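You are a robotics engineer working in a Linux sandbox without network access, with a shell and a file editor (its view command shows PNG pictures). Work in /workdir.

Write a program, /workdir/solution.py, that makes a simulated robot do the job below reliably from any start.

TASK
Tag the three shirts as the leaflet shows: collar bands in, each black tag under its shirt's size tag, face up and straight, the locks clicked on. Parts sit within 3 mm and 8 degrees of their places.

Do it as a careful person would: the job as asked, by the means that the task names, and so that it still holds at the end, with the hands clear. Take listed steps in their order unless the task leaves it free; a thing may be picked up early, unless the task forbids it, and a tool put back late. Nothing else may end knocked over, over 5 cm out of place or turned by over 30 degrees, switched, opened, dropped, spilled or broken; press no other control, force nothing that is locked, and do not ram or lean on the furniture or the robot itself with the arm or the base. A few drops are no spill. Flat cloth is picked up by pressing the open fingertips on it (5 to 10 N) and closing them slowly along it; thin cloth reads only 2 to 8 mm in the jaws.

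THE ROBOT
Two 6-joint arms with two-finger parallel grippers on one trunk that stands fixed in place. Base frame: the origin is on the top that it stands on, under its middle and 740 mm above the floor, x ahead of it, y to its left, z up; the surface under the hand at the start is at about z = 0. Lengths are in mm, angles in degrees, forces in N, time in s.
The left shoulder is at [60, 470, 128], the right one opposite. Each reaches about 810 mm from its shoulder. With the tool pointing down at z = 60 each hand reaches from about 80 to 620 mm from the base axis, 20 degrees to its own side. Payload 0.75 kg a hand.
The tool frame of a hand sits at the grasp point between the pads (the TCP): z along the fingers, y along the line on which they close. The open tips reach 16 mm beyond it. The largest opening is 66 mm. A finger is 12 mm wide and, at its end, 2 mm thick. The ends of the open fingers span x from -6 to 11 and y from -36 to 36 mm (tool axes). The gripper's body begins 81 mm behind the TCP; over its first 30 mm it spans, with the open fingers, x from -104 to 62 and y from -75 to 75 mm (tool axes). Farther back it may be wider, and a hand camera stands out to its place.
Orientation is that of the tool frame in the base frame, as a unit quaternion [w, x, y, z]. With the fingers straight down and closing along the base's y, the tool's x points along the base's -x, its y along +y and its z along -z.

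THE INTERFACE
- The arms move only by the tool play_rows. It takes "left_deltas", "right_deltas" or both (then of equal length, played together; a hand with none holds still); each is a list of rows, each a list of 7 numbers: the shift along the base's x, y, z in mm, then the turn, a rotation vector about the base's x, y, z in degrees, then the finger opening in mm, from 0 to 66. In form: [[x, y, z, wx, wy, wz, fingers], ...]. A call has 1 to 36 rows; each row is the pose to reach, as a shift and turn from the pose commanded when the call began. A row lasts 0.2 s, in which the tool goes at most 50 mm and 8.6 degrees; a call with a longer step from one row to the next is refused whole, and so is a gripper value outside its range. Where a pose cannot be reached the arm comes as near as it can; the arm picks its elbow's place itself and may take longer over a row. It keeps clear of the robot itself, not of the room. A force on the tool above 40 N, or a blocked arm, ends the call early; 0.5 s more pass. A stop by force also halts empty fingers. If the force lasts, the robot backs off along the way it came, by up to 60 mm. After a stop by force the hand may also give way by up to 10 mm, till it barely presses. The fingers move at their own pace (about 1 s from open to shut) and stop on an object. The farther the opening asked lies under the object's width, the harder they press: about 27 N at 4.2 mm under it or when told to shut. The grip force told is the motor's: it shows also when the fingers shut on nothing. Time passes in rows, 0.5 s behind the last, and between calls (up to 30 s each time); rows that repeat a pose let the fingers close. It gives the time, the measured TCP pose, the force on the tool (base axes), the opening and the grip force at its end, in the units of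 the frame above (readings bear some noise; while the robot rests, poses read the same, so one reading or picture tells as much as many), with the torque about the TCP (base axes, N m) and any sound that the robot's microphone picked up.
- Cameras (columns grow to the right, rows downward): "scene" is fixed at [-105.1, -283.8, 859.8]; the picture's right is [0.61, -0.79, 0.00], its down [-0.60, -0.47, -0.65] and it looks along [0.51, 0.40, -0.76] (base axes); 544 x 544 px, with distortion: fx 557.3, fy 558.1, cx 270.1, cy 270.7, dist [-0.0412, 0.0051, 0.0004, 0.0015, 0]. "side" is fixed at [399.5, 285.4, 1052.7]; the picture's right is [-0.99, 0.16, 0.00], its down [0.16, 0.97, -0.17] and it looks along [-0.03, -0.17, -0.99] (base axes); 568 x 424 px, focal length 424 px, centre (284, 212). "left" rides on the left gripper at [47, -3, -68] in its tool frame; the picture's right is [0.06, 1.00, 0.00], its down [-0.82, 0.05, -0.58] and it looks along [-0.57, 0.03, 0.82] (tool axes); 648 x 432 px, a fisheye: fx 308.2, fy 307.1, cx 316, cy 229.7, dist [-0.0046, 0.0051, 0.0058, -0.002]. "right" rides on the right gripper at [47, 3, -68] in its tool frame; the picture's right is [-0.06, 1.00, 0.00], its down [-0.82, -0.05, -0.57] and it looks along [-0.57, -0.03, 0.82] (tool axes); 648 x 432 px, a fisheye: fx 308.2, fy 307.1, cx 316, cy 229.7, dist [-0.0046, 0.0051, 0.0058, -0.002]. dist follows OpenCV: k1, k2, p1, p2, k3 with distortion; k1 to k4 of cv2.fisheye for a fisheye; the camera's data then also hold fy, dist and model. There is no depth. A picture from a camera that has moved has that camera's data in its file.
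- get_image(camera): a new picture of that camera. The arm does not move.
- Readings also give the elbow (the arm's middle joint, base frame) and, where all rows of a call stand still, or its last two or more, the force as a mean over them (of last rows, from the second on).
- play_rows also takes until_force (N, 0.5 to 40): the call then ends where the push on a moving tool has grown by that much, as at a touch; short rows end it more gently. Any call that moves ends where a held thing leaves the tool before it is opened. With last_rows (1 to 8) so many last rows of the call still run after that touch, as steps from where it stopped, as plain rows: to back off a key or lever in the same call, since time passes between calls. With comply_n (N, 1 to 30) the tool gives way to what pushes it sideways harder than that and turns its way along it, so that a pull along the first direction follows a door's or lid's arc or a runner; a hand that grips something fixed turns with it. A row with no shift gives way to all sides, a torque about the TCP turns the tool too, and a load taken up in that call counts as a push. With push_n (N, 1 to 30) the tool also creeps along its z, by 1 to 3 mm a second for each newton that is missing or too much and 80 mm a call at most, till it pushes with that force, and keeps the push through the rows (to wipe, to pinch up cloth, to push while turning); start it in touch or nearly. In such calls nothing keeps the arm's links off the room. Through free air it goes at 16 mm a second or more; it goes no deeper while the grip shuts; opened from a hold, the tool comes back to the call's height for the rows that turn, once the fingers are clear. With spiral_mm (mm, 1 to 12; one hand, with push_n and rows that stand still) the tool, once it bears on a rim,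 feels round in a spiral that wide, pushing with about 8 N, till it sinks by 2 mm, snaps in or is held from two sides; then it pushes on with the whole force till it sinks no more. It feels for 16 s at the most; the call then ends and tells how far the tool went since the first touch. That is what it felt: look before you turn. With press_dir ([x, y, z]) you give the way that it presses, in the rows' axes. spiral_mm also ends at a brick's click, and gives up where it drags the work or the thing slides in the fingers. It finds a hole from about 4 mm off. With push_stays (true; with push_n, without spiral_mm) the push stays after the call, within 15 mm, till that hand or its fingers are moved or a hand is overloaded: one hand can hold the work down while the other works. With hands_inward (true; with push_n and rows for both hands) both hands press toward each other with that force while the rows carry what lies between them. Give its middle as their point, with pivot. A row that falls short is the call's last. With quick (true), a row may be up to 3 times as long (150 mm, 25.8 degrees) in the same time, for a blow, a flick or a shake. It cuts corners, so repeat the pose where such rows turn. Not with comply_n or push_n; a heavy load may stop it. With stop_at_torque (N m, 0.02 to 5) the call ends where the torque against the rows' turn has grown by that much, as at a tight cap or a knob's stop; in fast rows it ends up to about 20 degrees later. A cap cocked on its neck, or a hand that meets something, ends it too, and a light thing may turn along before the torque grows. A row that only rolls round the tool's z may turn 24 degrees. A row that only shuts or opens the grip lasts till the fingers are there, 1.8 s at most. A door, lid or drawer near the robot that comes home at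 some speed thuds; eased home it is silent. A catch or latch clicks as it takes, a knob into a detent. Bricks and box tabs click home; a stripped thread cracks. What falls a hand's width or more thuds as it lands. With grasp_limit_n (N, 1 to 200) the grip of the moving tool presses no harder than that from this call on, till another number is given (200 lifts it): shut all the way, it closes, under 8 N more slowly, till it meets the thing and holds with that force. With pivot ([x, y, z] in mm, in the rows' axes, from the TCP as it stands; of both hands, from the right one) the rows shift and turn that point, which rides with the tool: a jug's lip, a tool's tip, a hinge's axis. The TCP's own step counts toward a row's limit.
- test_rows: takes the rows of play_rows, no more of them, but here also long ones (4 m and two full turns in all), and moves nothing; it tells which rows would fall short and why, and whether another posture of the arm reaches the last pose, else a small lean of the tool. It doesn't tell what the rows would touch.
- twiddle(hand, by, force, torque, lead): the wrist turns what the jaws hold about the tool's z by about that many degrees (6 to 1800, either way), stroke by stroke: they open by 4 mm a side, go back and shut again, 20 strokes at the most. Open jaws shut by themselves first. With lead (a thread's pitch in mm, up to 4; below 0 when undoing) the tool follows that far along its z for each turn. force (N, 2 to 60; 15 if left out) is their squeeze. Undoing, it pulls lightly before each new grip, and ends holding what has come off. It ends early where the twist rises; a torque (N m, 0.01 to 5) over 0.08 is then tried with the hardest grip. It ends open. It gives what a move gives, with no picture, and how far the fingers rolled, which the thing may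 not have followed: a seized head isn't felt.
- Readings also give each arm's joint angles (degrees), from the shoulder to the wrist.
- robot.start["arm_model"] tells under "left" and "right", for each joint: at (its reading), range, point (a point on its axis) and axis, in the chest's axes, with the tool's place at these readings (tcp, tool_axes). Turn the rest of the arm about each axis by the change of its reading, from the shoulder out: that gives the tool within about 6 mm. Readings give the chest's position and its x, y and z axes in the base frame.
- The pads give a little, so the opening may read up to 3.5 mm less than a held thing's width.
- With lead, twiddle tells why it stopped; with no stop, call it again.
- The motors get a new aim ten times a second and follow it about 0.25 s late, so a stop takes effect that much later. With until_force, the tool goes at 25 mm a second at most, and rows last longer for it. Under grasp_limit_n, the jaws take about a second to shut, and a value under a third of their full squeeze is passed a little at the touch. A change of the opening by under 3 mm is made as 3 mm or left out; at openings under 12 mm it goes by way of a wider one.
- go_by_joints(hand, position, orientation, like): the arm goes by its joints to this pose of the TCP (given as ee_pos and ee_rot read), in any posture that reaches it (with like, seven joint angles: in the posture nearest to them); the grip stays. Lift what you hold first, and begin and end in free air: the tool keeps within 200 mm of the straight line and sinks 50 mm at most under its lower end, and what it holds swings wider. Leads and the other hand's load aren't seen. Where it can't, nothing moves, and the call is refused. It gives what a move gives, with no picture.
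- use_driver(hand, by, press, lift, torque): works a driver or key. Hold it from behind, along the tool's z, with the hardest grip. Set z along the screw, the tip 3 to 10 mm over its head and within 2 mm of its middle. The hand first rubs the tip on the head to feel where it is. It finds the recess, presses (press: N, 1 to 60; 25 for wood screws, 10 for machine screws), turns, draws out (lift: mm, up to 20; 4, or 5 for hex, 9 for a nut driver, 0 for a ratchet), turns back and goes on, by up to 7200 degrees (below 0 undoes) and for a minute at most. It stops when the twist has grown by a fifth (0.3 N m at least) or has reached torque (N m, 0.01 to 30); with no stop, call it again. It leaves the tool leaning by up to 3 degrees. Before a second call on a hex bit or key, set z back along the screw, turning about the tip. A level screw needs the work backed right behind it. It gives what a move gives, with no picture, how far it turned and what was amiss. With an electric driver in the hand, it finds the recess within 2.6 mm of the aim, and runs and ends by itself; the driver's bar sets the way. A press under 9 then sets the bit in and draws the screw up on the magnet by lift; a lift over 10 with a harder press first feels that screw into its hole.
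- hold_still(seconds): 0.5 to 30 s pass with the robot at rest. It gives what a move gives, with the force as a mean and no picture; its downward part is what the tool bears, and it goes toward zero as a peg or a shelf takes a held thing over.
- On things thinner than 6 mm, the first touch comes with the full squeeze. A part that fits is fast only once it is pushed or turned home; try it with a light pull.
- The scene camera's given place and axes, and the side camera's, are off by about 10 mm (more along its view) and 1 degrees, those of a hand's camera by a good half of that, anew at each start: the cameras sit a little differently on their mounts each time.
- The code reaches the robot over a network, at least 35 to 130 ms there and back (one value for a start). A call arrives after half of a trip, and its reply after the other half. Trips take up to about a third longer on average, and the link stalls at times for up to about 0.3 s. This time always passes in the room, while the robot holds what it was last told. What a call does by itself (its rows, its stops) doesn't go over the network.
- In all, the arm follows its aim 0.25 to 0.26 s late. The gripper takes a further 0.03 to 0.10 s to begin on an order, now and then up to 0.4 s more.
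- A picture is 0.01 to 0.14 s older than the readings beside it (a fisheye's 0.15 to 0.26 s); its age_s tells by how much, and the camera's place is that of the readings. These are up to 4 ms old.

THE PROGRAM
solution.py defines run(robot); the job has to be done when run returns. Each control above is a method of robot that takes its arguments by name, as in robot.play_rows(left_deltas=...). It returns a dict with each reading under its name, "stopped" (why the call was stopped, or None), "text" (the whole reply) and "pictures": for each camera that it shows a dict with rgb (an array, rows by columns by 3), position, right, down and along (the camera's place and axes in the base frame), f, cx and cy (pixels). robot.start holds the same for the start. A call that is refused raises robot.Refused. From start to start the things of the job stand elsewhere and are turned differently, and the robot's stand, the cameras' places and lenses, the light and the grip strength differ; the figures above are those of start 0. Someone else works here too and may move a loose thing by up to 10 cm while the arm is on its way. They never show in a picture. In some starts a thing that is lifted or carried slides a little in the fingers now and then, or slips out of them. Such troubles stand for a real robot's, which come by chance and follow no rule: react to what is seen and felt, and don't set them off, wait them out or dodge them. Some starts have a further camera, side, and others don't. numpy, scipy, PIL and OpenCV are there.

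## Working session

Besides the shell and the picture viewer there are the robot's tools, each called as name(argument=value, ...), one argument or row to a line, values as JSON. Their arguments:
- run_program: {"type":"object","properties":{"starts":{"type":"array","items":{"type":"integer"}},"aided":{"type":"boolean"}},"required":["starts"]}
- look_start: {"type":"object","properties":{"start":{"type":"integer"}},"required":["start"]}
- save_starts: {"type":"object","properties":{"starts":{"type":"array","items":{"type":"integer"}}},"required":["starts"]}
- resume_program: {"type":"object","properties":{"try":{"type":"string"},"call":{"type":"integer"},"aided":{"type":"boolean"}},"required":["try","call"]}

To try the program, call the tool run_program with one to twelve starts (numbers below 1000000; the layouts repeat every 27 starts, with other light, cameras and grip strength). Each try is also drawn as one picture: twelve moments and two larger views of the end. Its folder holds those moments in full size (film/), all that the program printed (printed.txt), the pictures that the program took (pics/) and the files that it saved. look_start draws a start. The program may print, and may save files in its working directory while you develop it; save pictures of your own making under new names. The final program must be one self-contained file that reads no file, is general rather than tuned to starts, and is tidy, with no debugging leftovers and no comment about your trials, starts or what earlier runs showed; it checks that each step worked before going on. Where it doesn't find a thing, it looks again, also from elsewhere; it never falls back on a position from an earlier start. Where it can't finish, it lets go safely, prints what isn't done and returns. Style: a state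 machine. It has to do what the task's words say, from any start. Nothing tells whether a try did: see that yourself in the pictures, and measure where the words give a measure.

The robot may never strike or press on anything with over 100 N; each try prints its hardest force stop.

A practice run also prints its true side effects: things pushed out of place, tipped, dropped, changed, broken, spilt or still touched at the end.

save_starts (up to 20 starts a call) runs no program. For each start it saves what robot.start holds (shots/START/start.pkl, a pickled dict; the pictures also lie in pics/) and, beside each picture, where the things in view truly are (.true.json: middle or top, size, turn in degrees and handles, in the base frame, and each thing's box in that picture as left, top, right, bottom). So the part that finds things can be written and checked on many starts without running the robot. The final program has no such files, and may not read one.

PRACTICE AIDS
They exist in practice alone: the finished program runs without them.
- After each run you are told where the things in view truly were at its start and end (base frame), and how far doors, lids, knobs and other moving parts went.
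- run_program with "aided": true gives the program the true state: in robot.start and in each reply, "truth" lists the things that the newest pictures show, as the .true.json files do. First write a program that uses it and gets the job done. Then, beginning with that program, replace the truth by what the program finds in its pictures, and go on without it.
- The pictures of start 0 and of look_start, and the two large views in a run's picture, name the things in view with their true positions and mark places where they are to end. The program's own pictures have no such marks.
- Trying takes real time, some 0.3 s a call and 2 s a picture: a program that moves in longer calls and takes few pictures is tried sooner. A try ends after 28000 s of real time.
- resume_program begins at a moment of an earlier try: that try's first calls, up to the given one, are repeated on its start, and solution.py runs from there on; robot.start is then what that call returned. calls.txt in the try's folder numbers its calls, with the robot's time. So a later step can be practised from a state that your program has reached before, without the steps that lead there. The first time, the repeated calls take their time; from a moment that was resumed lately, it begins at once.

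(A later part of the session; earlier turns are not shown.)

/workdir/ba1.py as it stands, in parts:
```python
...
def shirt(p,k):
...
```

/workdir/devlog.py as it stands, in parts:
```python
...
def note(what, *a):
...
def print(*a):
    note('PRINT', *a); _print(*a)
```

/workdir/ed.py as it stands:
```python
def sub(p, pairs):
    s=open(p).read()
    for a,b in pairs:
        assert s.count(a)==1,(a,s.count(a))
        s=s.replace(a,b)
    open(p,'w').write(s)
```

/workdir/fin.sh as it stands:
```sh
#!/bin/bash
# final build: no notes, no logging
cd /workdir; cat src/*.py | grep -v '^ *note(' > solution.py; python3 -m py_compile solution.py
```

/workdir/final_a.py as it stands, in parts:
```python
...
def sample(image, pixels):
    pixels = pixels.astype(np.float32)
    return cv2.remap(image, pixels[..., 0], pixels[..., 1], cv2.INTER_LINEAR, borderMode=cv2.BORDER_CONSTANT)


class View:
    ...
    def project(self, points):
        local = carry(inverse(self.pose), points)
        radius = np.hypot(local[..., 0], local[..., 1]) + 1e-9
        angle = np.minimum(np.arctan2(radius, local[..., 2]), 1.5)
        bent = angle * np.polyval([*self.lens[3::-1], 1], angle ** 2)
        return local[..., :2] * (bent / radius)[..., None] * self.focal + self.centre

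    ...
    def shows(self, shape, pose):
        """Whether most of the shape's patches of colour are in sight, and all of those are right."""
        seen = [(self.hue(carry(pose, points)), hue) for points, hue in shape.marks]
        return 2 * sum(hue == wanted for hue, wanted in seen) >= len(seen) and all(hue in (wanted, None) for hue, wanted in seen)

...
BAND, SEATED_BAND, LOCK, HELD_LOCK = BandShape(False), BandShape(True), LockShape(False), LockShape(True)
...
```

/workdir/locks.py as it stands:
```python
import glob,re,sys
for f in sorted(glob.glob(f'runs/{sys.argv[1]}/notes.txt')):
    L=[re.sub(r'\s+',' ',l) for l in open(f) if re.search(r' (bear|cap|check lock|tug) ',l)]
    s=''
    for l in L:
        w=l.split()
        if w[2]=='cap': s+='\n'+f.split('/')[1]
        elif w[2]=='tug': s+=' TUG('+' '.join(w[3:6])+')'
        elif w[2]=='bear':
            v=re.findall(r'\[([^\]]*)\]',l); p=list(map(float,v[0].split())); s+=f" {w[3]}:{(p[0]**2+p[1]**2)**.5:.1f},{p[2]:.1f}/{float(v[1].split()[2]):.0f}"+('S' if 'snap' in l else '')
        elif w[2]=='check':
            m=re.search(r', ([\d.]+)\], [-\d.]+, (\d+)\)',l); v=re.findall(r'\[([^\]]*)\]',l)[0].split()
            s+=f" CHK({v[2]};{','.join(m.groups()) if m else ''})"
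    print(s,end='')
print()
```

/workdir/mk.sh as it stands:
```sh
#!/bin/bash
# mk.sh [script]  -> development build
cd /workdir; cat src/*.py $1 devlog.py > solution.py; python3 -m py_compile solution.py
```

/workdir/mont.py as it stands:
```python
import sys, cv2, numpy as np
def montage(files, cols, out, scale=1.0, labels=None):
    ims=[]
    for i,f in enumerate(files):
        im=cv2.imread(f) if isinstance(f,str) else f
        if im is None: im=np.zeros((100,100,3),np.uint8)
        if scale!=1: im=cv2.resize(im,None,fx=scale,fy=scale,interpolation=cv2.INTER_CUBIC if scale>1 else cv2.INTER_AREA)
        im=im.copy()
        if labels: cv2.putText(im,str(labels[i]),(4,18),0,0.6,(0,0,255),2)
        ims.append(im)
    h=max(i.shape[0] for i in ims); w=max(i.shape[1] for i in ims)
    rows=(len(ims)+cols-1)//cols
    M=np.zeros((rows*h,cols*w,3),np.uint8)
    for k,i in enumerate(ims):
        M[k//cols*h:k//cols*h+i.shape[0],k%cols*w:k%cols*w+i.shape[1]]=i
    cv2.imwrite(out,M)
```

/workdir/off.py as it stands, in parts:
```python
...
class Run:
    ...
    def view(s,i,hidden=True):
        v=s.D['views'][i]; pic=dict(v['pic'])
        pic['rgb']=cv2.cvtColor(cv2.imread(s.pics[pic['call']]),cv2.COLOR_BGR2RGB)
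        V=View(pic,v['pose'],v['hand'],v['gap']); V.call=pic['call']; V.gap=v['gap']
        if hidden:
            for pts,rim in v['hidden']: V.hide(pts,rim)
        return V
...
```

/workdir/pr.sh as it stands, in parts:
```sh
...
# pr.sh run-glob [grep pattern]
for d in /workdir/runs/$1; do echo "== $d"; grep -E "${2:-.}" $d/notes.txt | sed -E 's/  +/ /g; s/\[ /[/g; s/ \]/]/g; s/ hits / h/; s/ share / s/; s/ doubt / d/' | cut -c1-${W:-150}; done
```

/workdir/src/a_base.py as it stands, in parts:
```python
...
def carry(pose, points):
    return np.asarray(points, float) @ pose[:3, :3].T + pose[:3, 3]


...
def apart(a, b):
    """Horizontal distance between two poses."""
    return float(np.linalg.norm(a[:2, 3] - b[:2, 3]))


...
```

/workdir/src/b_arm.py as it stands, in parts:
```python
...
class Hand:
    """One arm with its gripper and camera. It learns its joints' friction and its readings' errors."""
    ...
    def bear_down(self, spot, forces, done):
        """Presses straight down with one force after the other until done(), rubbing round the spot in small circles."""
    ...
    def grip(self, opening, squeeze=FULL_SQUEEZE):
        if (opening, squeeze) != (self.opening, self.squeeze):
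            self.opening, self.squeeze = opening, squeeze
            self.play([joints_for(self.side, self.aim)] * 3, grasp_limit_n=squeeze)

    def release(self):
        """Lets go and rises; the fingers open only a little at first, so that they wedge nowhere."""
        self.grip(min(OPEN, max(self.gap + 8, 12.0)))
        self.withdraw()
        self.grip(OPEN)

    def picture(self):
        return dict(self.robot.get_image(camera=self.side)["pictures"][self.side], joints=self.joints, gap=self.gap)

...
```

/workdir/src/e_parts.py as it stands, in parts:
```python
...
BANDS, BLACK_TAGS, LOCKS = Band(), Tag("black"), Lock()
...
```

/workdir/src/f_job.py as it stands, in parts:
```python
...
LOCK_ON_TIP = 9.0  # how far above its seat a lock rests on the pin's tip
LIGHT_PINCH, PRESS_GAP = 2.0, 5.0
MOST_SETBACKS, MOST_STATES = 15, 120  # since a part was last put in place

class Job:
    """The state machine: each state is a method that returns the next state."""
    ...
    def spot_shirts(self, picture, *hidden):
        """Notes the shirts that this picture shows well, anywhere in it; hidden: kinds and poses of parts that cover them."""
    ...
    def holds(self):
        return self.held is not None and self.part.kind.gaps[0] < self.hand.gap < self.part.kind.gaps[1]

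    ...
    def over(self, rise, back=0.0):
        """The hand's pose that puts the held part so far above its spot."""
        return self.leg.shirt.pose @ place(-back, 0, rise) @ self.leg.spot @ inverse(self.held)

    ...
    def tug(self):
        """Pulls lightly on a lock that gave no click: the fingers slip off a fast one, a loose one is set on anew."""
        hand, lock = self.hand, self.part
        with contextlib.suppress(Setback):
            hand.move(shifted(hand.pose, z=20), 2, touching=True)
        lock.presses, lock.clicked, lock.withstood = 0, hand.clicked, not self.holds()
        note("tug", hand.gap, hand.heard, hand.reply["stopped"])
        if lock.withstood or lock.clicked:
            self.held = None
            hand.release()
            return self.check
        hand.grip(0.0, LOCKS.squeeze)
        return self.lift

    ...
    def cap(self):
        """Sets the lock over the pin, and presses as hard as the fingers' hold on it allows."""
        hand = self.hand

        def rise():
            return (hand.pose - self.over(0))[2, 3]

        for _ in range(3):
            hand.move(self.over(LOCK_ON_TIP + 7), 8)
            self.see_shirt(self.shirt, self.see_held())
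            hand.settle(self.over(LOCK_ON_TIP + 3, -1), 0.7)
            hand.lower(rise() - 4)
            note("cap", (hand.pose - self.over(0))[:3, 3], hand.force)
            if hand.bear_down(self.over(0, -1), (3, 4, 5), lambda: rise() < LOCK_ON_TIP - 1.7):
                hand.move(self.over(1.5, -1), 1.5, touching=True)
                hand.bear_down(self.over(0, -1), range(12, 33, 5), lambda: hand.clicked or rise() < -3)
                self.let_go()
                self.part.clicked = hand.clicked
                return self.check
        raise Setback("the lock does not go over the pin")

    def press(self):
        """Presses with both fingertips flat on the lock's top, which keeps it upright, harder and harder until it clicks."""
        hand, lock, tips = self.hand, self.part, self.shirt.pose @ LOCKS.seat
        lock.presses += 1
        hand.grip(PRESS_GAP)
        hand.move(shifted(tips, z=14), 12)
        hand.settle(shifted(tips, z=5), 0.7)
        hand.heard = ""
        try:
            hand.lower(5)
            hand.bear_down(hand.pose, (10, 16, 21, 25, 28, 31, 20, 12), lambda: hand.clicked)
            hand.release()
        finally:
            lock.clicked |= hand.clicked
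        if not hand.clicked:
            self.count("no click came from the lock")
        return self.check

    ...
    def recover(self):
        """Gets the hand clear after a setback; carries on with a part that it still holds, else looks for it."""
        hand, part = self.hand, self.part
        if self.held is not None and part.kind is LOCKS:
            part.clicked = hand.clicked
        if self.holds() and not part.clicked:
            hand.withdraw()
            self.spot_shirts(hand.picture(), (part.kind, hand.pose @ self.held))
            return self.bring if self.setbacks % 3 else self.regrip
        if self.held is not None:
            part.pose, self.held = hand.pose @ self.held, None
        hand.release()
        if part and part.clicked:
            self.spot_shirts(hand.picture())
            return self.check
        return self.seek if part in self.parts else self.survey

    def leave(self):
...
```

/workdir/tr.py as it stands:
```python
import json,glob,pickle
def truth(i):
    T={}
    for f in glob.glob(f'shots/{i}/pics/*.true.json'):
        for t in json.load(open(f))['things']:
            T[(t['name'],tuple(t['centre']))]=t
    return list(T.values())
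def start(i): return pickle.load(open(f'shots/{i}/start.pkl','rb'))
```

```bash
cd /workdir && python3 - <<'E'
from ed import sub
sub('src/f_job.py', [
('''        lock.presses, lock.clicked, lock.withstood = 0, hand.clicked, not self.holds()
        note("tug", hand.gap, hand.heard, hand.reply["stopped"])
        if lock.withstood or lock.clicked:
''', '''        lock.presses, lock.withstood = 0, not self.holds()
        lock.clicked = lock.withstood and (lock.clicked or hand.clicked)
        note("tug", hand.gap, hand.heard, hand.reply["stopped"])
        if lock.withstood:
'''),
('''        """Sets the lock over the pin, and presses as hard as the fingers' hold on it allows."""
''', '''        """Sets the lock over the pin, feeling for the hole, and lets it down as far as its catch."""
'''),
('''                hand.bear_down(self.over(0, -1), range(12, 33, 5), lambda: hand.clicked or rise() < -3)
''', '''                hand.bear_down(self.over(0, -1), (5,), lambda: hand.clicked)
'''),
('''        lock.presses += 1
''', '''        lock.presses, lock.withstood = lock.presses + 1, False
'''),
("LIGHT_PINCH, PRESS_GAP = 2.0, 5.0\n", "LIGHT_PINCH, PRESS_GAP = 2.0, 5.0  # the squeeze for pulling on a lock, the opening for pressing on it\n"),
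])
E
cat > e22.py <<'E'


_press, _bear, _play = Job.press, Hand.bear_down, Hand.play
ORDER, MODE, COUNT = [], [None], collections.Counter()
def _p(self):
    if self.part not in ORDER: ORDER.append(self.part)
    k = ORDER.index(self.part); COUNT[k] += 1
    MODE[0] = 'weak' if k == 0 and COUNT[k] <= 2 else 'deaf' if k == 1 else None
    try: return _press(self)
    finally: MODE[0] = None
def _b(self, spot, forces, done):
    return _bear(self, spot, (1,) if MODE[0] == 'weak' else forces, done)
def _pl(self, *a, **k):
    try: _play(self, *a, **k)
    finally:
        if MODE[0] == 'deaf': self.heard = ''
Job.press, Hand.bear_down, Hand.play = _p, _b, _pl
E
./mk.sh e22.py
```

```text
(no output)
```

run_program(
  starts=[211,147,2,10],
  aided=true,
)

```text
start 211: the program ran to its end; ended at 1170 s after 548 calls; force stops 1, the hardest at 40 N; side effects: none; picture: runs/055_start211/film.png
truly, at the start (base frame, mm): shirt board middle [277.0, 75.0, 20.0], turned -91.0 degrees; collar band middle [219.0, 474.0, 10.0], turned -84.0 degrees; black hang tag middle [479.0, 322.0, 14.0], turned -87.0 degrees; size six tag middle [496.0, 77.0, 14.0], turned -87.0 degrees; collar band middle [329.0, 479.0, 10.0], turned -90.0 degrees; black hang tag middle [489.0, 159.0, 14.0], turned -87.0 degrees; size four tag middle [508.0, -87.0, 14.0], turned -87.0 degrees; collar band middle [509.0, 430.0, 10.0], turned -119.0 degrees; black hang tag middle [499.0, -5.0, 14.0], turned -87.0 degrees; size eight tag middle [484.0, 241.0, 14.0], turned -87.0 degrees; tag lock middle [530.0, -165.0, 12.0], turned 93.0 degrees; tag lock middle [496.0, -209.0, 12.0], turned 93.0 degrees; tag lock middle [535.0, -249.0, 12.0], turned 93.0 degrees;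 guide bar middle [345.0, -660.0, 21.0], turned -90.0 degrees; red string cone middle [460.0, -660.0, 58.0], turned 90.0 degrees; white string cone middle [460.0, -748.0, 58.0], turned 90.0 degrees
truly, at the end (base frame, mm): shirt board middle [276.0, 75.0, 20.0], turned -91.0 degrees; collar band middle [360.0, 74.0, 32.0], turned -92.0 degrees; black hang tag middle [279.0, 288.0, 25.0], turned -91.0 degrees; size six tag middle [284.0, 288.0, 25.0], turned -91.0 degrees; collar band middle [363.0, 287.0, 32.0], turned -91.0 degrees; black hang tag middle [277.0, 76.0, 25.0], turned -91.0 degrees; size four tag middle [284.0, 76.0, 25.0], turned -90.0 degrees; collar band middle [358.0, -138.0, 32.0], turned -91.0 degrees; black hang tag middle [273.0, -136.0, 25.0], turned -91.0 degrees; size eight tag middle [277.0, -138.0, 25.0], turned -91.0 degrees; tag lock middle [316.0, 288.0, 35.0], turned 84.0 degrees; tag lock middle [313.0, 75.0, 35.0], turned 112.0 degrees; tag lock middle [311.0, -138.0, 35.0], turned 95.0 degrees; thumb nut middle [310.0, -425.0, 7.0], turned 90.0 degrees; thumb nut middle [250.0, -425.0, 7.0], turned 90.0 degrees; eyelet middle [370.0, -425.0, 8.0], turned 90.0 degrees
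Setback: no click came from the lock
Setback: no click came from the lock
Setback: no click came from the lock
Setback: the left arm was stopped: stopped in row 12 (left hand): the force on the tool passed its limit at 40 N (the readings are from after the stop); the commanded pose is now the measured one
Setback: the lock is not on shirt 6
Shirt 6 is tagged.
Shirt 4 is tagged.
Shirt 8 is tagged.

start 147: the program ran to its end; ended at 1097 s after 556 calls; force stops 0; side effects: none; picture: runs/055_start147/film.png
truly, at the start (base frame, mm): shirt board middle [307.0, 54.0, 20.0], turned -89.0 degrees; collar band middle [196.0, 462.0, 10.0], turned -67.0 degrees; black hang tag middle [503.0, 469.0, 14.0], turned -89.0 degrees; size six tag middle [509.0, 224.0, 14.0], turned -89.0 degrees; collar band middle [317.0, 500.0, 10.0], turned -106.0 degrees; black hang tag middle [506.0, 306.0, 14.0], turned -89.0 degrees; size four tag middle [514.0, 60.0, 14.0], turned -89.0 degrees; collar band middle [399.0, 477.0, 10.0], turned -89.0 degrees; black hang tag middle [508.0, 142.0, 14.0], turned -89.0 degrees; size eight tag middle [504.0, 388.0, 14.0], turned -89.0 degrees; tag lock middle [532.0, -20.0, 12.0], turned 91.0 degrees; tag lock middle [497.0, -63.0, 12.0], turned 91.0 degrees; tag lock middle [534.0, -104.0, 12.0], turned 91.0 degrees; tag rack middle [511.0, 190.0, 7.0], turned -89.0 degrees; tagging leaflet middle [678.0, 45.0, 133.0], turned -89.0 degrees; eyelet middle [370.0, -425.0, 8.0], turned 90.0 degrees
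truly, at the end (base frame, mm): shirt board middle [306.0, 54.0, 20.0], turned -89.0 degrees; collar band middle [393.0, -158.0, 32.0], turned -90.0 degrees; black hang tag middle [303.0, 267.0, 25.0], turned -89.0 degrees; size six tag middle [308.0, 266.0, 25.0], turned -89.0 degrees; collar band middle [386.0, 268.0, 32.0], turned -89.0 degrees; black hang tag middle [306.0, 53.0, 25.0], turned -89.0 degrees; size four tag middle [314.0, 54.0, 25.0], turned -89.0 degrees; collar band middle [389.0, 55.0, 32.0], turned -90.0 degrees; black hang tag middle [308.0, -158.0, 25.0], turned -89.0 degrees; size eight tag middle [312.0, -160.0, 25.0], turned -89.0 degrees; tag lock middle [340.0, 267.0, 35.0], turned 120.0 degrees; tag lock middle [343.0, 54.0, 35.0], turned 120.0 degrees; tag lock middle [346.0, -159.0, 35.0], turned 117.0 degrees; thumb nut middle [310.0, -425.0, 7.0], turned 90.0 degrees; thumb nut middle [250.0, -425.0, 7.0], turned 90.0 degrees; eyelet middle [370.0, -425.0, 8.0], turned 90.0 degrees
Setback: no click came from the lock
Setback: no click came from the lock
Setback: no click came from the lock
Setback: no click came from the lock
Shirt 6 is tagged.
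Shirt 4 is tagged.
Shirt 8 is tagged.

start 2: the program ran to its end; ended at 1131 s after 547 calls; force stops 0; side effects: none; picture: runs/055_start2/film.png
truly, at the start (base frame, mm): shirt board middle [260.0, 54.0, 20.0], turned -95.0 degrees; collar band middle [199.0, 450.0, 10.0], turned -114.0 degrees; black hang tag middle [477.0, 342.0, 14.0], turned -89.0 degrees; size six tag middle [483.0, 96.0, 14.0], turned -89.0 degrees; collar band middle [318.0, 504.0, 10.0], turned -78.0 degrees; black hang tag middle [480.0, 178.0, 14.0], turned -89.0 degrees; size four tag middle [487.0, -68.0, 14.0], turned -89.0 degrees; collar band middle [408.0, 442.0, 10.0], turned -85.0 degrees; black hang tag middle [482.0, 14.0, 14.0], turned -89.0 degrees; size eight tag middle [478.0, 260.0, 14.0], turned -89.0 degrees; tag lock middle [506.0, -147.0, 12.0], turned 91.0 degrees; tag lock middle [470.0, -190.0, 12.0], turned 91.0 degrees; tag lock middle [507.0, -231.0, 12.0], turned 91.0 degrees; tag rack middle [484.0, 62.0, 7.0], turned -89.0 degrees; thumb nut middle [310.0, -425.0, 7.0], turned 90.0 degrees; eyelet middle [370.0, -425.0, 8.0], turned 90.0 degrees
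truly, at the end (base frame, mm): shirt board middle [260.0, 54.0, 20.0], turned -95.0 degrees; collar band middle [324.0, -164.0, 32.0], turned -95.0 degrees; black hang tag middle [280.0, 267.0, 25.0], turned -95.0 degrees; size six tag middle [285.0, 266.0, 25.0], turned -95.0 degrees; collar band middle [362.0, 258.0, 32.0], turned -95.0 degrees; black hang tag middle [259.0, 55.0, 25.0], turned -97.0 degrees; size four tag middle [267.0, 54.0, 25.0], turned -95.0 degrees; collar band middle [342.0, 47.0, 32.0], turned -97.0 degrees; black hang tag middle [240.0, -157.0, 25.0], turned -95.0 degrees; size eight tag middle [244.0, -159.0, 25.0], turned -95.0 degrees; tag lock middle [316.0, 263.0, 35.0], turned 82.0 degrees; tag lock middle [297.0, 51.0, 35.0], turned 89.0 degrees; tag lock middle [278.0, -161.0, 35.0], turned 88.0 degrees; thumb nut middle [310.0, -425.0, 7.0], turned 90.0 degrees; thumb nut middle [250.0, -425.0, 7.0], turned 90.0 degrees; eyelet middle [370.0, -425.0, 8.0], turned 90.0 degrees
Setback: the left arm was stopped: stopped in row 12 (left hand): the held thing left the tool; the commanded pose is now the measured one
Setback: the right arm was stopped: stopped in row 8 (right hand): the held thing left the tool; the commanded pose is now the measured one
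Setback: no click came from the lock
Setback: no click came from the lock
Setback: no click came from the lock
Setback: no click came from the lock
Setback: the lock is not on shirt 6
Shirt 6 is tagged.
Shirt 4 is tagged.
Shirt 8 is tagged.

start 10: the program ran to its end; ended at 1084 s after 529 calls; force stops 0; side effects: none; picture: runs/055_start10/film.png
truly, at the start (base frame, mm): shirt board middle [259.0, 51.0, 20.0], turned -86.0 degrees; collar band middle [206.0, 444.0, 10.0], turned -105.0 degrees; black hang tag middle [473.0, 354.0, 14.0], turned -89.0 degrees; size six tag middle [480.0, 108.0, 14.0], turned -89.0 degrees; collar band middle [325.0, 471.0, 10.0], turned -98.0 degrees; black hang tag middle [476.0, 190.0, 14.0], turned -89.0 degrees; size four tag middle [486.0, -56.0, 14.0], turned -89.0 degrees; collar band middle [466.0, 467.0, 10.0], turned -81.0 degrees; black hang tag middle [480.0, 26.0, 14.0], turned -89.0 degrees; size eight tag middle [475.0, 272.0, 14.0], turned -89.0 degrees; tag lock middle [505.0, -135.0, 12.0], turned 91.0 degrees; tag lock middle [469.0, -178.0, 12.0], turned 91.0 degrees; tag lock middle [506.0, -219.0, 12.0], turned 91.0 degrees; tag rack middle [482.0, 74.0, 7.0], turned -89.0 degrees; tagging leaflet middle [682.0, 136.0, 133.0], turned -88.0 degrees; thumb nut middle [310.0, -425.0, 7.0], turned 90.0 degrees
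truly, at the end (base frame, mm): shirt board middle [259.0, 51.0, 20.0], turned -86.0 degrees; collar band middle [356.0, -157.0, 32.0], turned -86.0 degrees; black hang tag middle [244.0, 265.0, 25.0], turned -86.0 degrees; size six tag middle [250.0, 264.0, 25.0], turned -87.0 degrees; collar band middle [328.0, 268.0, 32.0], turned -87.0 degrees; black hang tag middle [259.0, 50.0, 25.0], turned -86.0 degrees; size four tag middle [266.0, 51.0, 25.0], turned -87.0 degrees; collar band middle [342.0, 56.0, 32.0], turned -87.0 degrees; black hang tag middle [272.0, -161.0, 25.0], turned -87.0 degrees; size eight tag middle [277.0, -162.0, 25.0], turned -86.0 degrees; tag lock middle [281.0, 266.0, 35.0], turned 113.0 degrees; tag lock middle [295.0, 54.0, 35.0], turned 116.0 degrees; tag lock middle [309.0, -159.0, 35.0], turned 94.0 degrees; thumb nut middle [310.0, -425.0, 7.0], turned 90.0 degrees; thumb nut middle [250.0, -425.0, 7.0], turned 90.0 degrees; eyelet middle [370.0, -425.0, 8.0], turned 90.0 degrees
Setback: the right arm was stopped: stopped in row 7 (right hand): the held thing left the tool; the commanded pose is now the measured one
Setback: no click came from the lock
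Setback: no click came from the lock
Setback: no click came from the lock
Setback: no click came from the lock
Setback: the lock is not on shirt 6
Shirt 6 is tagged.
Shirt 4 is tagged.
Shirt 8 is tagged.
```

```bash
cd /workdir && python3 locks.py '055*' | sed -E 's/ ([0-9]+):[0-9.]+,/ \1:/g'
```

```text
055_start10 5:-1.1/6 CHK(1.5;37.0,0) 1:0.0/6 CHK(1.4;37.0,0) 1:-0.1/6 CHK(1.2;37.0,0) TUG(12.6 None)
055_start10 5:-0.2/9 CHK(1.2;37.0,0) 10:-0.2/16 16:-0.3/21 21:-0.4/21 25:-1.1/25S CHK(0.4;35.0,0)
055_start10 5:-1.2/5 CHK(1.2;37.0,0) 10:-1.3/15 16:-1.5/17 21:-2.5/24 25:-2.6/24 28:-2.6/31 31:-2.6/33 20:-2.5/20 12:-2.5/17 CHK(0.2;35.0,0) 10:-0.3/12 16:-0.4/20 21:-0.5/24 25:-0.5/28 28:-0.6/33 31:-0.6/29 20:-0.5/23 12:-0.4/17 CHK(0.2;35.0,0) TUG(0.0 stopped in) CHK(0.;35.0,0) CHK(0.2;35.0,0)
055_start10 5:-0.4/7 CHK(1.2;37.0,0) 10:-0.3/12 16:-0.4/17 21:-1.5/19S CHK(0.3;35.0,0)
055_start147 5:-0.1/11 CHK(1.6;37.0,0) 1:-0.7/0 CHK(1.3;37.0,0) 1:0.1/5 CHK(1.9;37.0,0) TUG(12.6 None)
055_start147 5:-0.2/8 CHK(1.3;37.0,0) 10:-0.1/12 16:-0.1/19 21:-0.8/24S CHK(0.4;35.0,0)
055_start147 5:0.1/7 CHK(1.3;37.0,0) 10:-1.0/12 16:-1.1/22 21:-1.1/21 25:-1.1/26 28:-1.1/28 31:-1.1/29 20:-1.0/21 12:-1.1/15 CHK(0.2;35.0,0) 10:-0.1/15 16:-0.1/20 21:-0.1/24 25:-0.1/29 28:0.0/28 31:-0.0/31 20:0.0/18 12:0.0/12 CHK(0.3;35.0,0) TUG(0.0 stopped in) CHK(0.3;35.0,0)
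055_start147 5:-0.2/9 CHK(1.6;37.0,0) 10:-0.2/10 16:-1.2/22S CHK(0.1;35.0,0)
055_start2 5:-1.0/7 CHK(1.4;37.0,0) 1:-0.1/5 CHK(1.2;37.0,0) 1:0.0/5 CHK(1.4;37.0,0) TUG(12.7 None)
055_start2 5:-0.9/4 CHK(1.5;37.0,0) 10:-0.3/14 16:-0.4/20 21:-1.3/23S CHK(0.4;35.0,0)
055_start2 5:-0.5/15 CHK(1.5;37.0,0) 10:-0.3/16 16:-0.4/16 21:-0.5/21 25:-1.7/27 28:-1.7/28 31:-1.7/26 20:-1.6/21 12:-1.6/20 CHK(0.2;35.0,0) 10:-0.2/13 16:-0.3/21 21:-0.3/24 25:-0.3/26 28:-0.4/28 31:-0.4/30 20:-0.3/24 12:-0.3/15 CHK(0.4;35.0,0) TUG(0.3 stopped in) CHK(0.;35.0,0) CHK(0.2;35.0,0)
055_start2 5:-0.2/11 CHK(1.5;37.0,0) 10:-0.3/12 16:-1.0/19S CHK(0.3;35.0,0)
055_start211 5:0.2/2 CHK(1.5;37.0,0) 1:-0.1/6 CHK(1.5;37.0,0) 1:-0.1/4 CHK(1.6;37.0,0) TUG(12.7 None)
055_start211 5:1.5/5 CHK(1.6;37.0,0) 10:-0.2/14 16:-1.2/16S CHK(0.4;35.0,0)
055_start211 5:-0.9/7 CHK(1.6;37.0,0) 10:-0.8/14 16:-1.6/17 21:-1.7/21 25:-1.6/22 28:-1.6/26 31:-1.6/35 20:-1.6/20 12:-1.6/14 CHK(0.3;35.0,0) 10:0.1/12 16:0.1/18 21:0.1/23 25:0.2/30 28:0.4/24 CHK(0.3;35.0,0) TUG(0.0 stopped in) CHK(0.;35.0,0) CHK(0.2;35.0,0)
055_start211 5:-0.4/6 CHK(1.5;37.0,0) 10:-0.2/13 16:-0.2/20 21:-0.9/24S CHK(0.1;35.0,0)
```

```bash
cd /workdir && for s in 10 2 211; do grep -B3 -A6 'not on shirt' runs/055_start$s/notes.txt | sed -E 's/  +/ /g' | grep -v filter | cut -c1-140; done; cat sheet.py | head -30
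```

```text
c479 v151 shirt 6 hits 122 share 0.98 doubt 0.19/0.16 [ 0.4 -0.4 0.2 -0.1 -0.2 0.1]
c479 v152 check lock hits 0 share 0.00 doubt 3.00/0.10 [ 0. 0. 0. 0.4 -0. 0. ] [([281.0, 266.0, 35.0], 113.0, 0)]
c479 v152 PRINT Setback: the lock is not on shirt 6
c481 v154 spot shirt 4 hits 126 share 0.99 doubt 0.24/0.22 [296.5 54.5 22.7 3.7 0. -0.1]
c481 v154 found lock hits 48 share 0.96 doubt 1.34/0.47 [298.3 54.9 39. -0. -0. 0. ]
c483 v155 shirt 4 hits 122 share 1.00 doubt 0.20/0.19 [-0.3 -0.9 0.7 0. 0.2 0.1]
c483 v156 check lock hits 48 share 0.96 doubt 0.52/0.10 [ 0.1 -0. 0.2 -3.8 -0. 0. ] [([295.0, 54.0, 35.0], 116.0, 0)]
c496 v149 shirt 6 hits 122 share 1.00 doubt 0.22/0.17 [-0.5 -0.4 -0.2 0.1 0. -0.1]
c496 v150 check lock hits 0 share 0.00 doubt 3.00/0.10 [ 0. 0. 0. 0.3 -0. 0. ] [([316.0, 263.0, 35.0], 82.0, 0)]
c496 v150 PRINT Setback: the lock is not on shirt 6
c498 v152 spot shirt 4 hits 122 share 0.99 doubt 0.27/0.25 [292.5 49.2 22.9 -5.6 -0.1 -0.3]
c498 v152 spot shirt 6 hits 69 share 0.97 doubt 1.63/0.44 [312.2 261.3 21.7 -5.6 -0.3 0.6]
c498 v152 found lock hits 47 share 0.94 doubt 1.47/0.48 [294.7 49.4 38.1 -0. -0. 0. ]
c500 v153 shirt 4 hits 120 share 1.00 doubt 0.23/0.17 [-0.4 0.5 -0.4 -0.1 0.2 0. ]
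c498 v149 shirt 6 hits 122 share 0.99 doubt 0.18/0.16 [ 0.2 0.4 -0. -0.1 -0. -0. ]
c498 v150 check lock hits 0 share 0.00 doubt 3.00/0.10 [0. 0. 0. 0.8 0. 0. ] [([316.0, 288.0, 35.0], 84.0, 0)]
c498 v150 PRINT Setback: the lock is not on shirt 6
c500 v152 spot shirt 4 hits 130 share 1.00 doubt 0.24/0.23 [318. 70.5 23.1 -1.1 -0.5 -0.1]
c500 v152 found lock hits 47 share 0.94 doubt 1.38/0.48 [319.6 70.8 39.4 -0. -0.1 0. ]
c502 v153 shirt 4 hits 121 share 0.98 doubt 0.19/0.18 [-0.6 1. -0.7 0.1 0.4 -0.1]
c502 v154 check lock hits 47 share 0.94 doubt 0.50/0.10 [ 0.1 -0.1 0.2 1. -0. 0. ] [([313.0, 75.0, 35.0], 112.0, 0)]
from off import *
R=Run(sys.argv[1]); ids=[int(a) for a in sys.argv[2:]]
R.sheet(ids,'v/a.png',2 if len(ids)<=4 else 3,1,1.0 if len(ids)<=4 else 0.75)
```

```bash
cd /workdir && python3 - <<'E'
from ed import sub
sub('src/f_job.py', [
('''            hand.release()
            return self.check
        hand.grip(0.0, LOCKS.squeeze)
''', '''            hand.release()
            return self.seek
        hand.grip(0.0, LOCKS.squeeze)
'''),
('''            self.spot_shirts(hand.picture())
            return self.check
''', '''            self.spot_shirts(hand.picture())
            self.shirt = min(self.shirts.values(), key=lambda shirt: apart(shirt.pose, part.pose))
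            return self.check
'''),
])
E
./mk.sh; cat off.py | head -60
```

```text
import glob,pickle,sys,time
import numpy as np, cv2
from mont import montage
import tr
for f in sorted(glob.glob('/workdir/src/*.py')): exec(compile(open(f).read(),f,'exec'))
np.set_printoptions(precision=2,suppress=True,linewidth=170)
def old_log(path):
    L=pickle.load(open(path,'rb'))
    return L[0]['r'],[e for e in L if e['kind']=='pic']
def old_tool(e): return rigid(e['p'],nearest_rotation(e['R']))
def bgr(view): return cv2.cvtColor(np.clip(view.image,0,255).astype(np.uint8),cv2.COLOR_RGB2BGR)
def overlay(view,items,scale=2,crop=None,gamma=1.0):
    im=bgr(view)
    if gamma!=1: im=(255*(im/255.)**gamma).astype(np.uint8)
    im=cv2.resize(im,None,fx=scale,fy=scale,interpolation=cv2.INTER_CUBIC)
    for shape,fit in items:
        pose=getattr(fit,'pose',fit)
        pts=shape.outline(inverse(pose)@view.pose,2.5)[0] if hasattr(shape,'outline') else np.asarray(shape,float)
        px=view.project(carry(pose,pts))
        for k,p in enumerate(px):
            c=(0,0,255)
            if hasattr(fit,'hit') and len(fit.hit)==len(px): c=(0,255,0) if fit.hit[k] else ((0,0,255) if fit.in_sight[k] else (255,128,0))
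            q=(p+0.5)*scale-0.5
            cv2.circle(im,(int(q[0]*16),int(q[1]*16)),16,c,-1,cv2.LINE_AA,4)
    if crop is not None:
        c=(view.project(np.asarray(crop[0],float))+0.5)*scale
        im=cv2.getRectSubPix(im,crop[1],(float(c[0]),float(c[1])))
    return cv2.rotate(im,cv2.ROTATE_180)
def show(p): return np.r_[p[:3,3],yaw_of(p),np.degrees(p[0,2]),np.degrees(p[1,2])]
import os,json
class Run:
    def __init__(s,name):
        if not os.path.isdir(name): name=sorted(glob.glob(f'/workdir/runs/{name}'))[-1]
        s.dir=name; s.D=pickle.load(open(name+'/log.pkl','rb')); s.pics={}
        fs=sorted([f for f in glob.glob(name+'/pics/*.png') if not os.path.basename(f).startswith('000_')],key=lambda f:int(os.path.basename(f).split('_')[0]))
        calls=[i+1 for i,c in enumerate(s.D['calls']) if c[0]=='get_image']
        s.pics=dict(zip(calls[::-1],fs[::-1])) if len(fs)>=len(calls) else dict(zip(calls,fs))
        s.fits=s.D['fits']
    def view(s,i,hidden=True):
        v=s.D['views'][i]; pic=dict(v['pic'])
        pic['rgb']=cv2.cvtColor(cv2.imread(s.pics[pic['call']]),cv2.COLOR_BGR2RGB)
        V=View(pic,v['pose'],v['hand'],v['gap']); V.call=pic['call']; V.gap=v['gap']
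        if hidden:
            for pts,rim in v['hidden']: V.hide(pts,rim)
        return V
    def draw(s,i,scale=1,crop=None,gamma=1.0):
        class F: pass
        items=[]
        for f in s.fits:
            if f['view']==i and f['shape']:
                o=F(); o.__dict__.update(f); items.append((eval(f['shape']),o))
        return overlay(s.view(i),items,scale,crop,gamma)
    def sheet(s,ids,out='v/a.png',cols=2,scale=1,shrink=1.0):
        ids=[i for i in ids if s.D['views'][i]['pic'].get('call') in s.pics]
        montage([s.draw(i,scale) for i in ids],cols,out,shrink,[f"v{i} c{s.D['views'][i]['pic']['call']}" for i in ids])
def joint_log(R,side):
    S=R.D['start']; tool=rigid(S[side+'_ee_pos'],from_quaternion(S[side+'_ee_rot'])); aim=tool.copy(); out=[]
    for i,(n,kw,r) in enumerate(R.D['calls']):
        if n=='play_rows' and side+'_deltas' in kw:
            rows=np.array(kw[side+'_deltas']); 
```

```bash
cd /workdir && cat > lockm.py <<'E'
from off import *
for d in sorted(sum((glob.glob('runs/'+g) for g in sys.argv[1:]),[])):
    try: R=Run(d)
    except Exception: continue
    if not R.pics: continue
    out={'chk':[],'pick':[]}
    for f in R.fits:
        if f['shape']=='LOCK' and f['fn']=='search' and f['hits']>0:
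            v=R.view(f['view'])
            sums=[np.median(sample(v.image,v.project(carry(f['pose'],p))[None])[0],axis=0).sum()+3 for p,_ in LOCK.marks]
            out['chk' if f['args'][0]==LOCKS.seated else 'pick'].append((min(sums),f['share'],v.shows(LOCK,f['pose'])))
    print(d[5:],*[f"{k}: n {len(a)} least sum {min(x[0] for x in a):.0f} share {min(x[1] for x in a):.2f} bad {sum(not x[2] for x in a)} |" for k,a in out.items() if a])
E
python3 lockm.py '04[56]*' '05[045]*'
python3 - <<'E'
import glob,cv2,numpy as np
r=[]
for f in glob.glob('/workdir/shots/*/pics/*_left.png')+glob.glob('/workdir/shots/*/pics/*_right.png')+glob.glob('/workdir/runs/*/pics/000_left.png')+glob.glob('/workdir/runs/*/pics/000_right.png'):
    a=cv2.imread(f)[20:200,200:450].sum(2); r.append((int(np.percentile(a,90)),f[9:]))
r.sort(); print(len(r),r[:8],r[len(r)//2],r[-1])
E
```

```text
045_start15 chk: n 3 least sum 574 share 0.94 bad 0 | pick: n 8 least sum 463 share 0.88 bad 0 |
045_start19 chk: n 3 least sum 611 share 0.88 bad 0 | pick: n 8 least sum 567 share 0.92 bad 0 |
046_start15 chk: n 3 least sum 523 share 0.92 bad 0 | pick: n 8 least sum 470 share 0.88 bad 0 |
046_start19 chk: n 3 least sum 632 share 0.92 bad 0 | pick: n 8 least sum 557 share 0.88 bad 0 |
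046_start20 chk: n 3 least sum 652 share 0.88 bad 0 | pick: n 6 least sum 546 share 0.86 bad 0 |
050_start211 chk: n 3 least sum 444 share 0.92 bad 0 | pick: n 8 least sum 433 share 0.86 bad 0 |
054_start10 chk: n 6 least sum 538 share 0.94 bad 0 | pick: n 8 least sum 483 share 0.86 bad 0 |
054_start108 chk: n 6 least sum 492 share 0.94 bad 0 | pick: n 8 least sum 507 share 0.90 bad 0 |
054_start144 chk: n 6 least sum 560 share 0.94 bad 0 | pick: n 8 least sum 454 share 0.88 bad 0 |
054_start147 chk: n 6 least sum 590 share 0.94 bad 0 | pick: n 6 least sum 508 share 0.88 bad 0 |
054_start211 chk: n 6 least sum 438 share 0.96 bad 0 | pick: n 8 least sum 418 share 0.84 bad 0 |
054_start7 chk: n 6 least sum 597 share 0.96 bad 0 | pick: n 8 least sum 439 share 0.86 bad 0 |
054_start8 chk: n 6 least sum 475 share 0.92 bad 0 | pick: n 8 least sum 407 share 0.88 bad 0 |
055_start10 chk: n 11 least sum 469 share 0.88 bad 0 | pick: n 12 least sum 499 share 0.86 bad 0 |
055_start147 chk: n 11 least sum 503 share 0.88 bad 0 | pick: n 10 least sum 490 share 0.84 bad 0 |
055_start2 chk: n 11 least sum 516 share 0.86 bad 0 | pick: n 12 least sum 494 share 0.88 bad 0 |
055_start211 chk: n 11 least sum 442 share 0.90 bad 0 | pick: n 12 least sum 383 share 0.86 bad 0 |
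138 [(298, 'shots/35/pics/000_left.png'), (335, 'runs/054_start8/pics/000_left.png'), (335, 'shots/8/pics/000_left.png'), (337, 'runs/047_start203/pics/000_left.png'), (353, 'runs/047_start201/pics/000_right.png'), (363, 'shots/1/pics/000_left.png'), (364, 'runs/047_start208/pics/000_left.png'), (368, 'shots/14/pics/000_right.png')] (476, 'runs/046_start15/pics/000_left.png') (737, 'shots/13/pics/000_right.png')
```

```bash
cd /workdir && ./fin.sh && cp solution.py final_b.py && grep -c 'note(' solution.py; grep -n 'pressed' solution.py
```

```text
0
929:    """Gripped hard, to be pressed home."""
1298:        """Slides the tag through these poses, with the fingertips pressed down at this point on it or beside it."""
```

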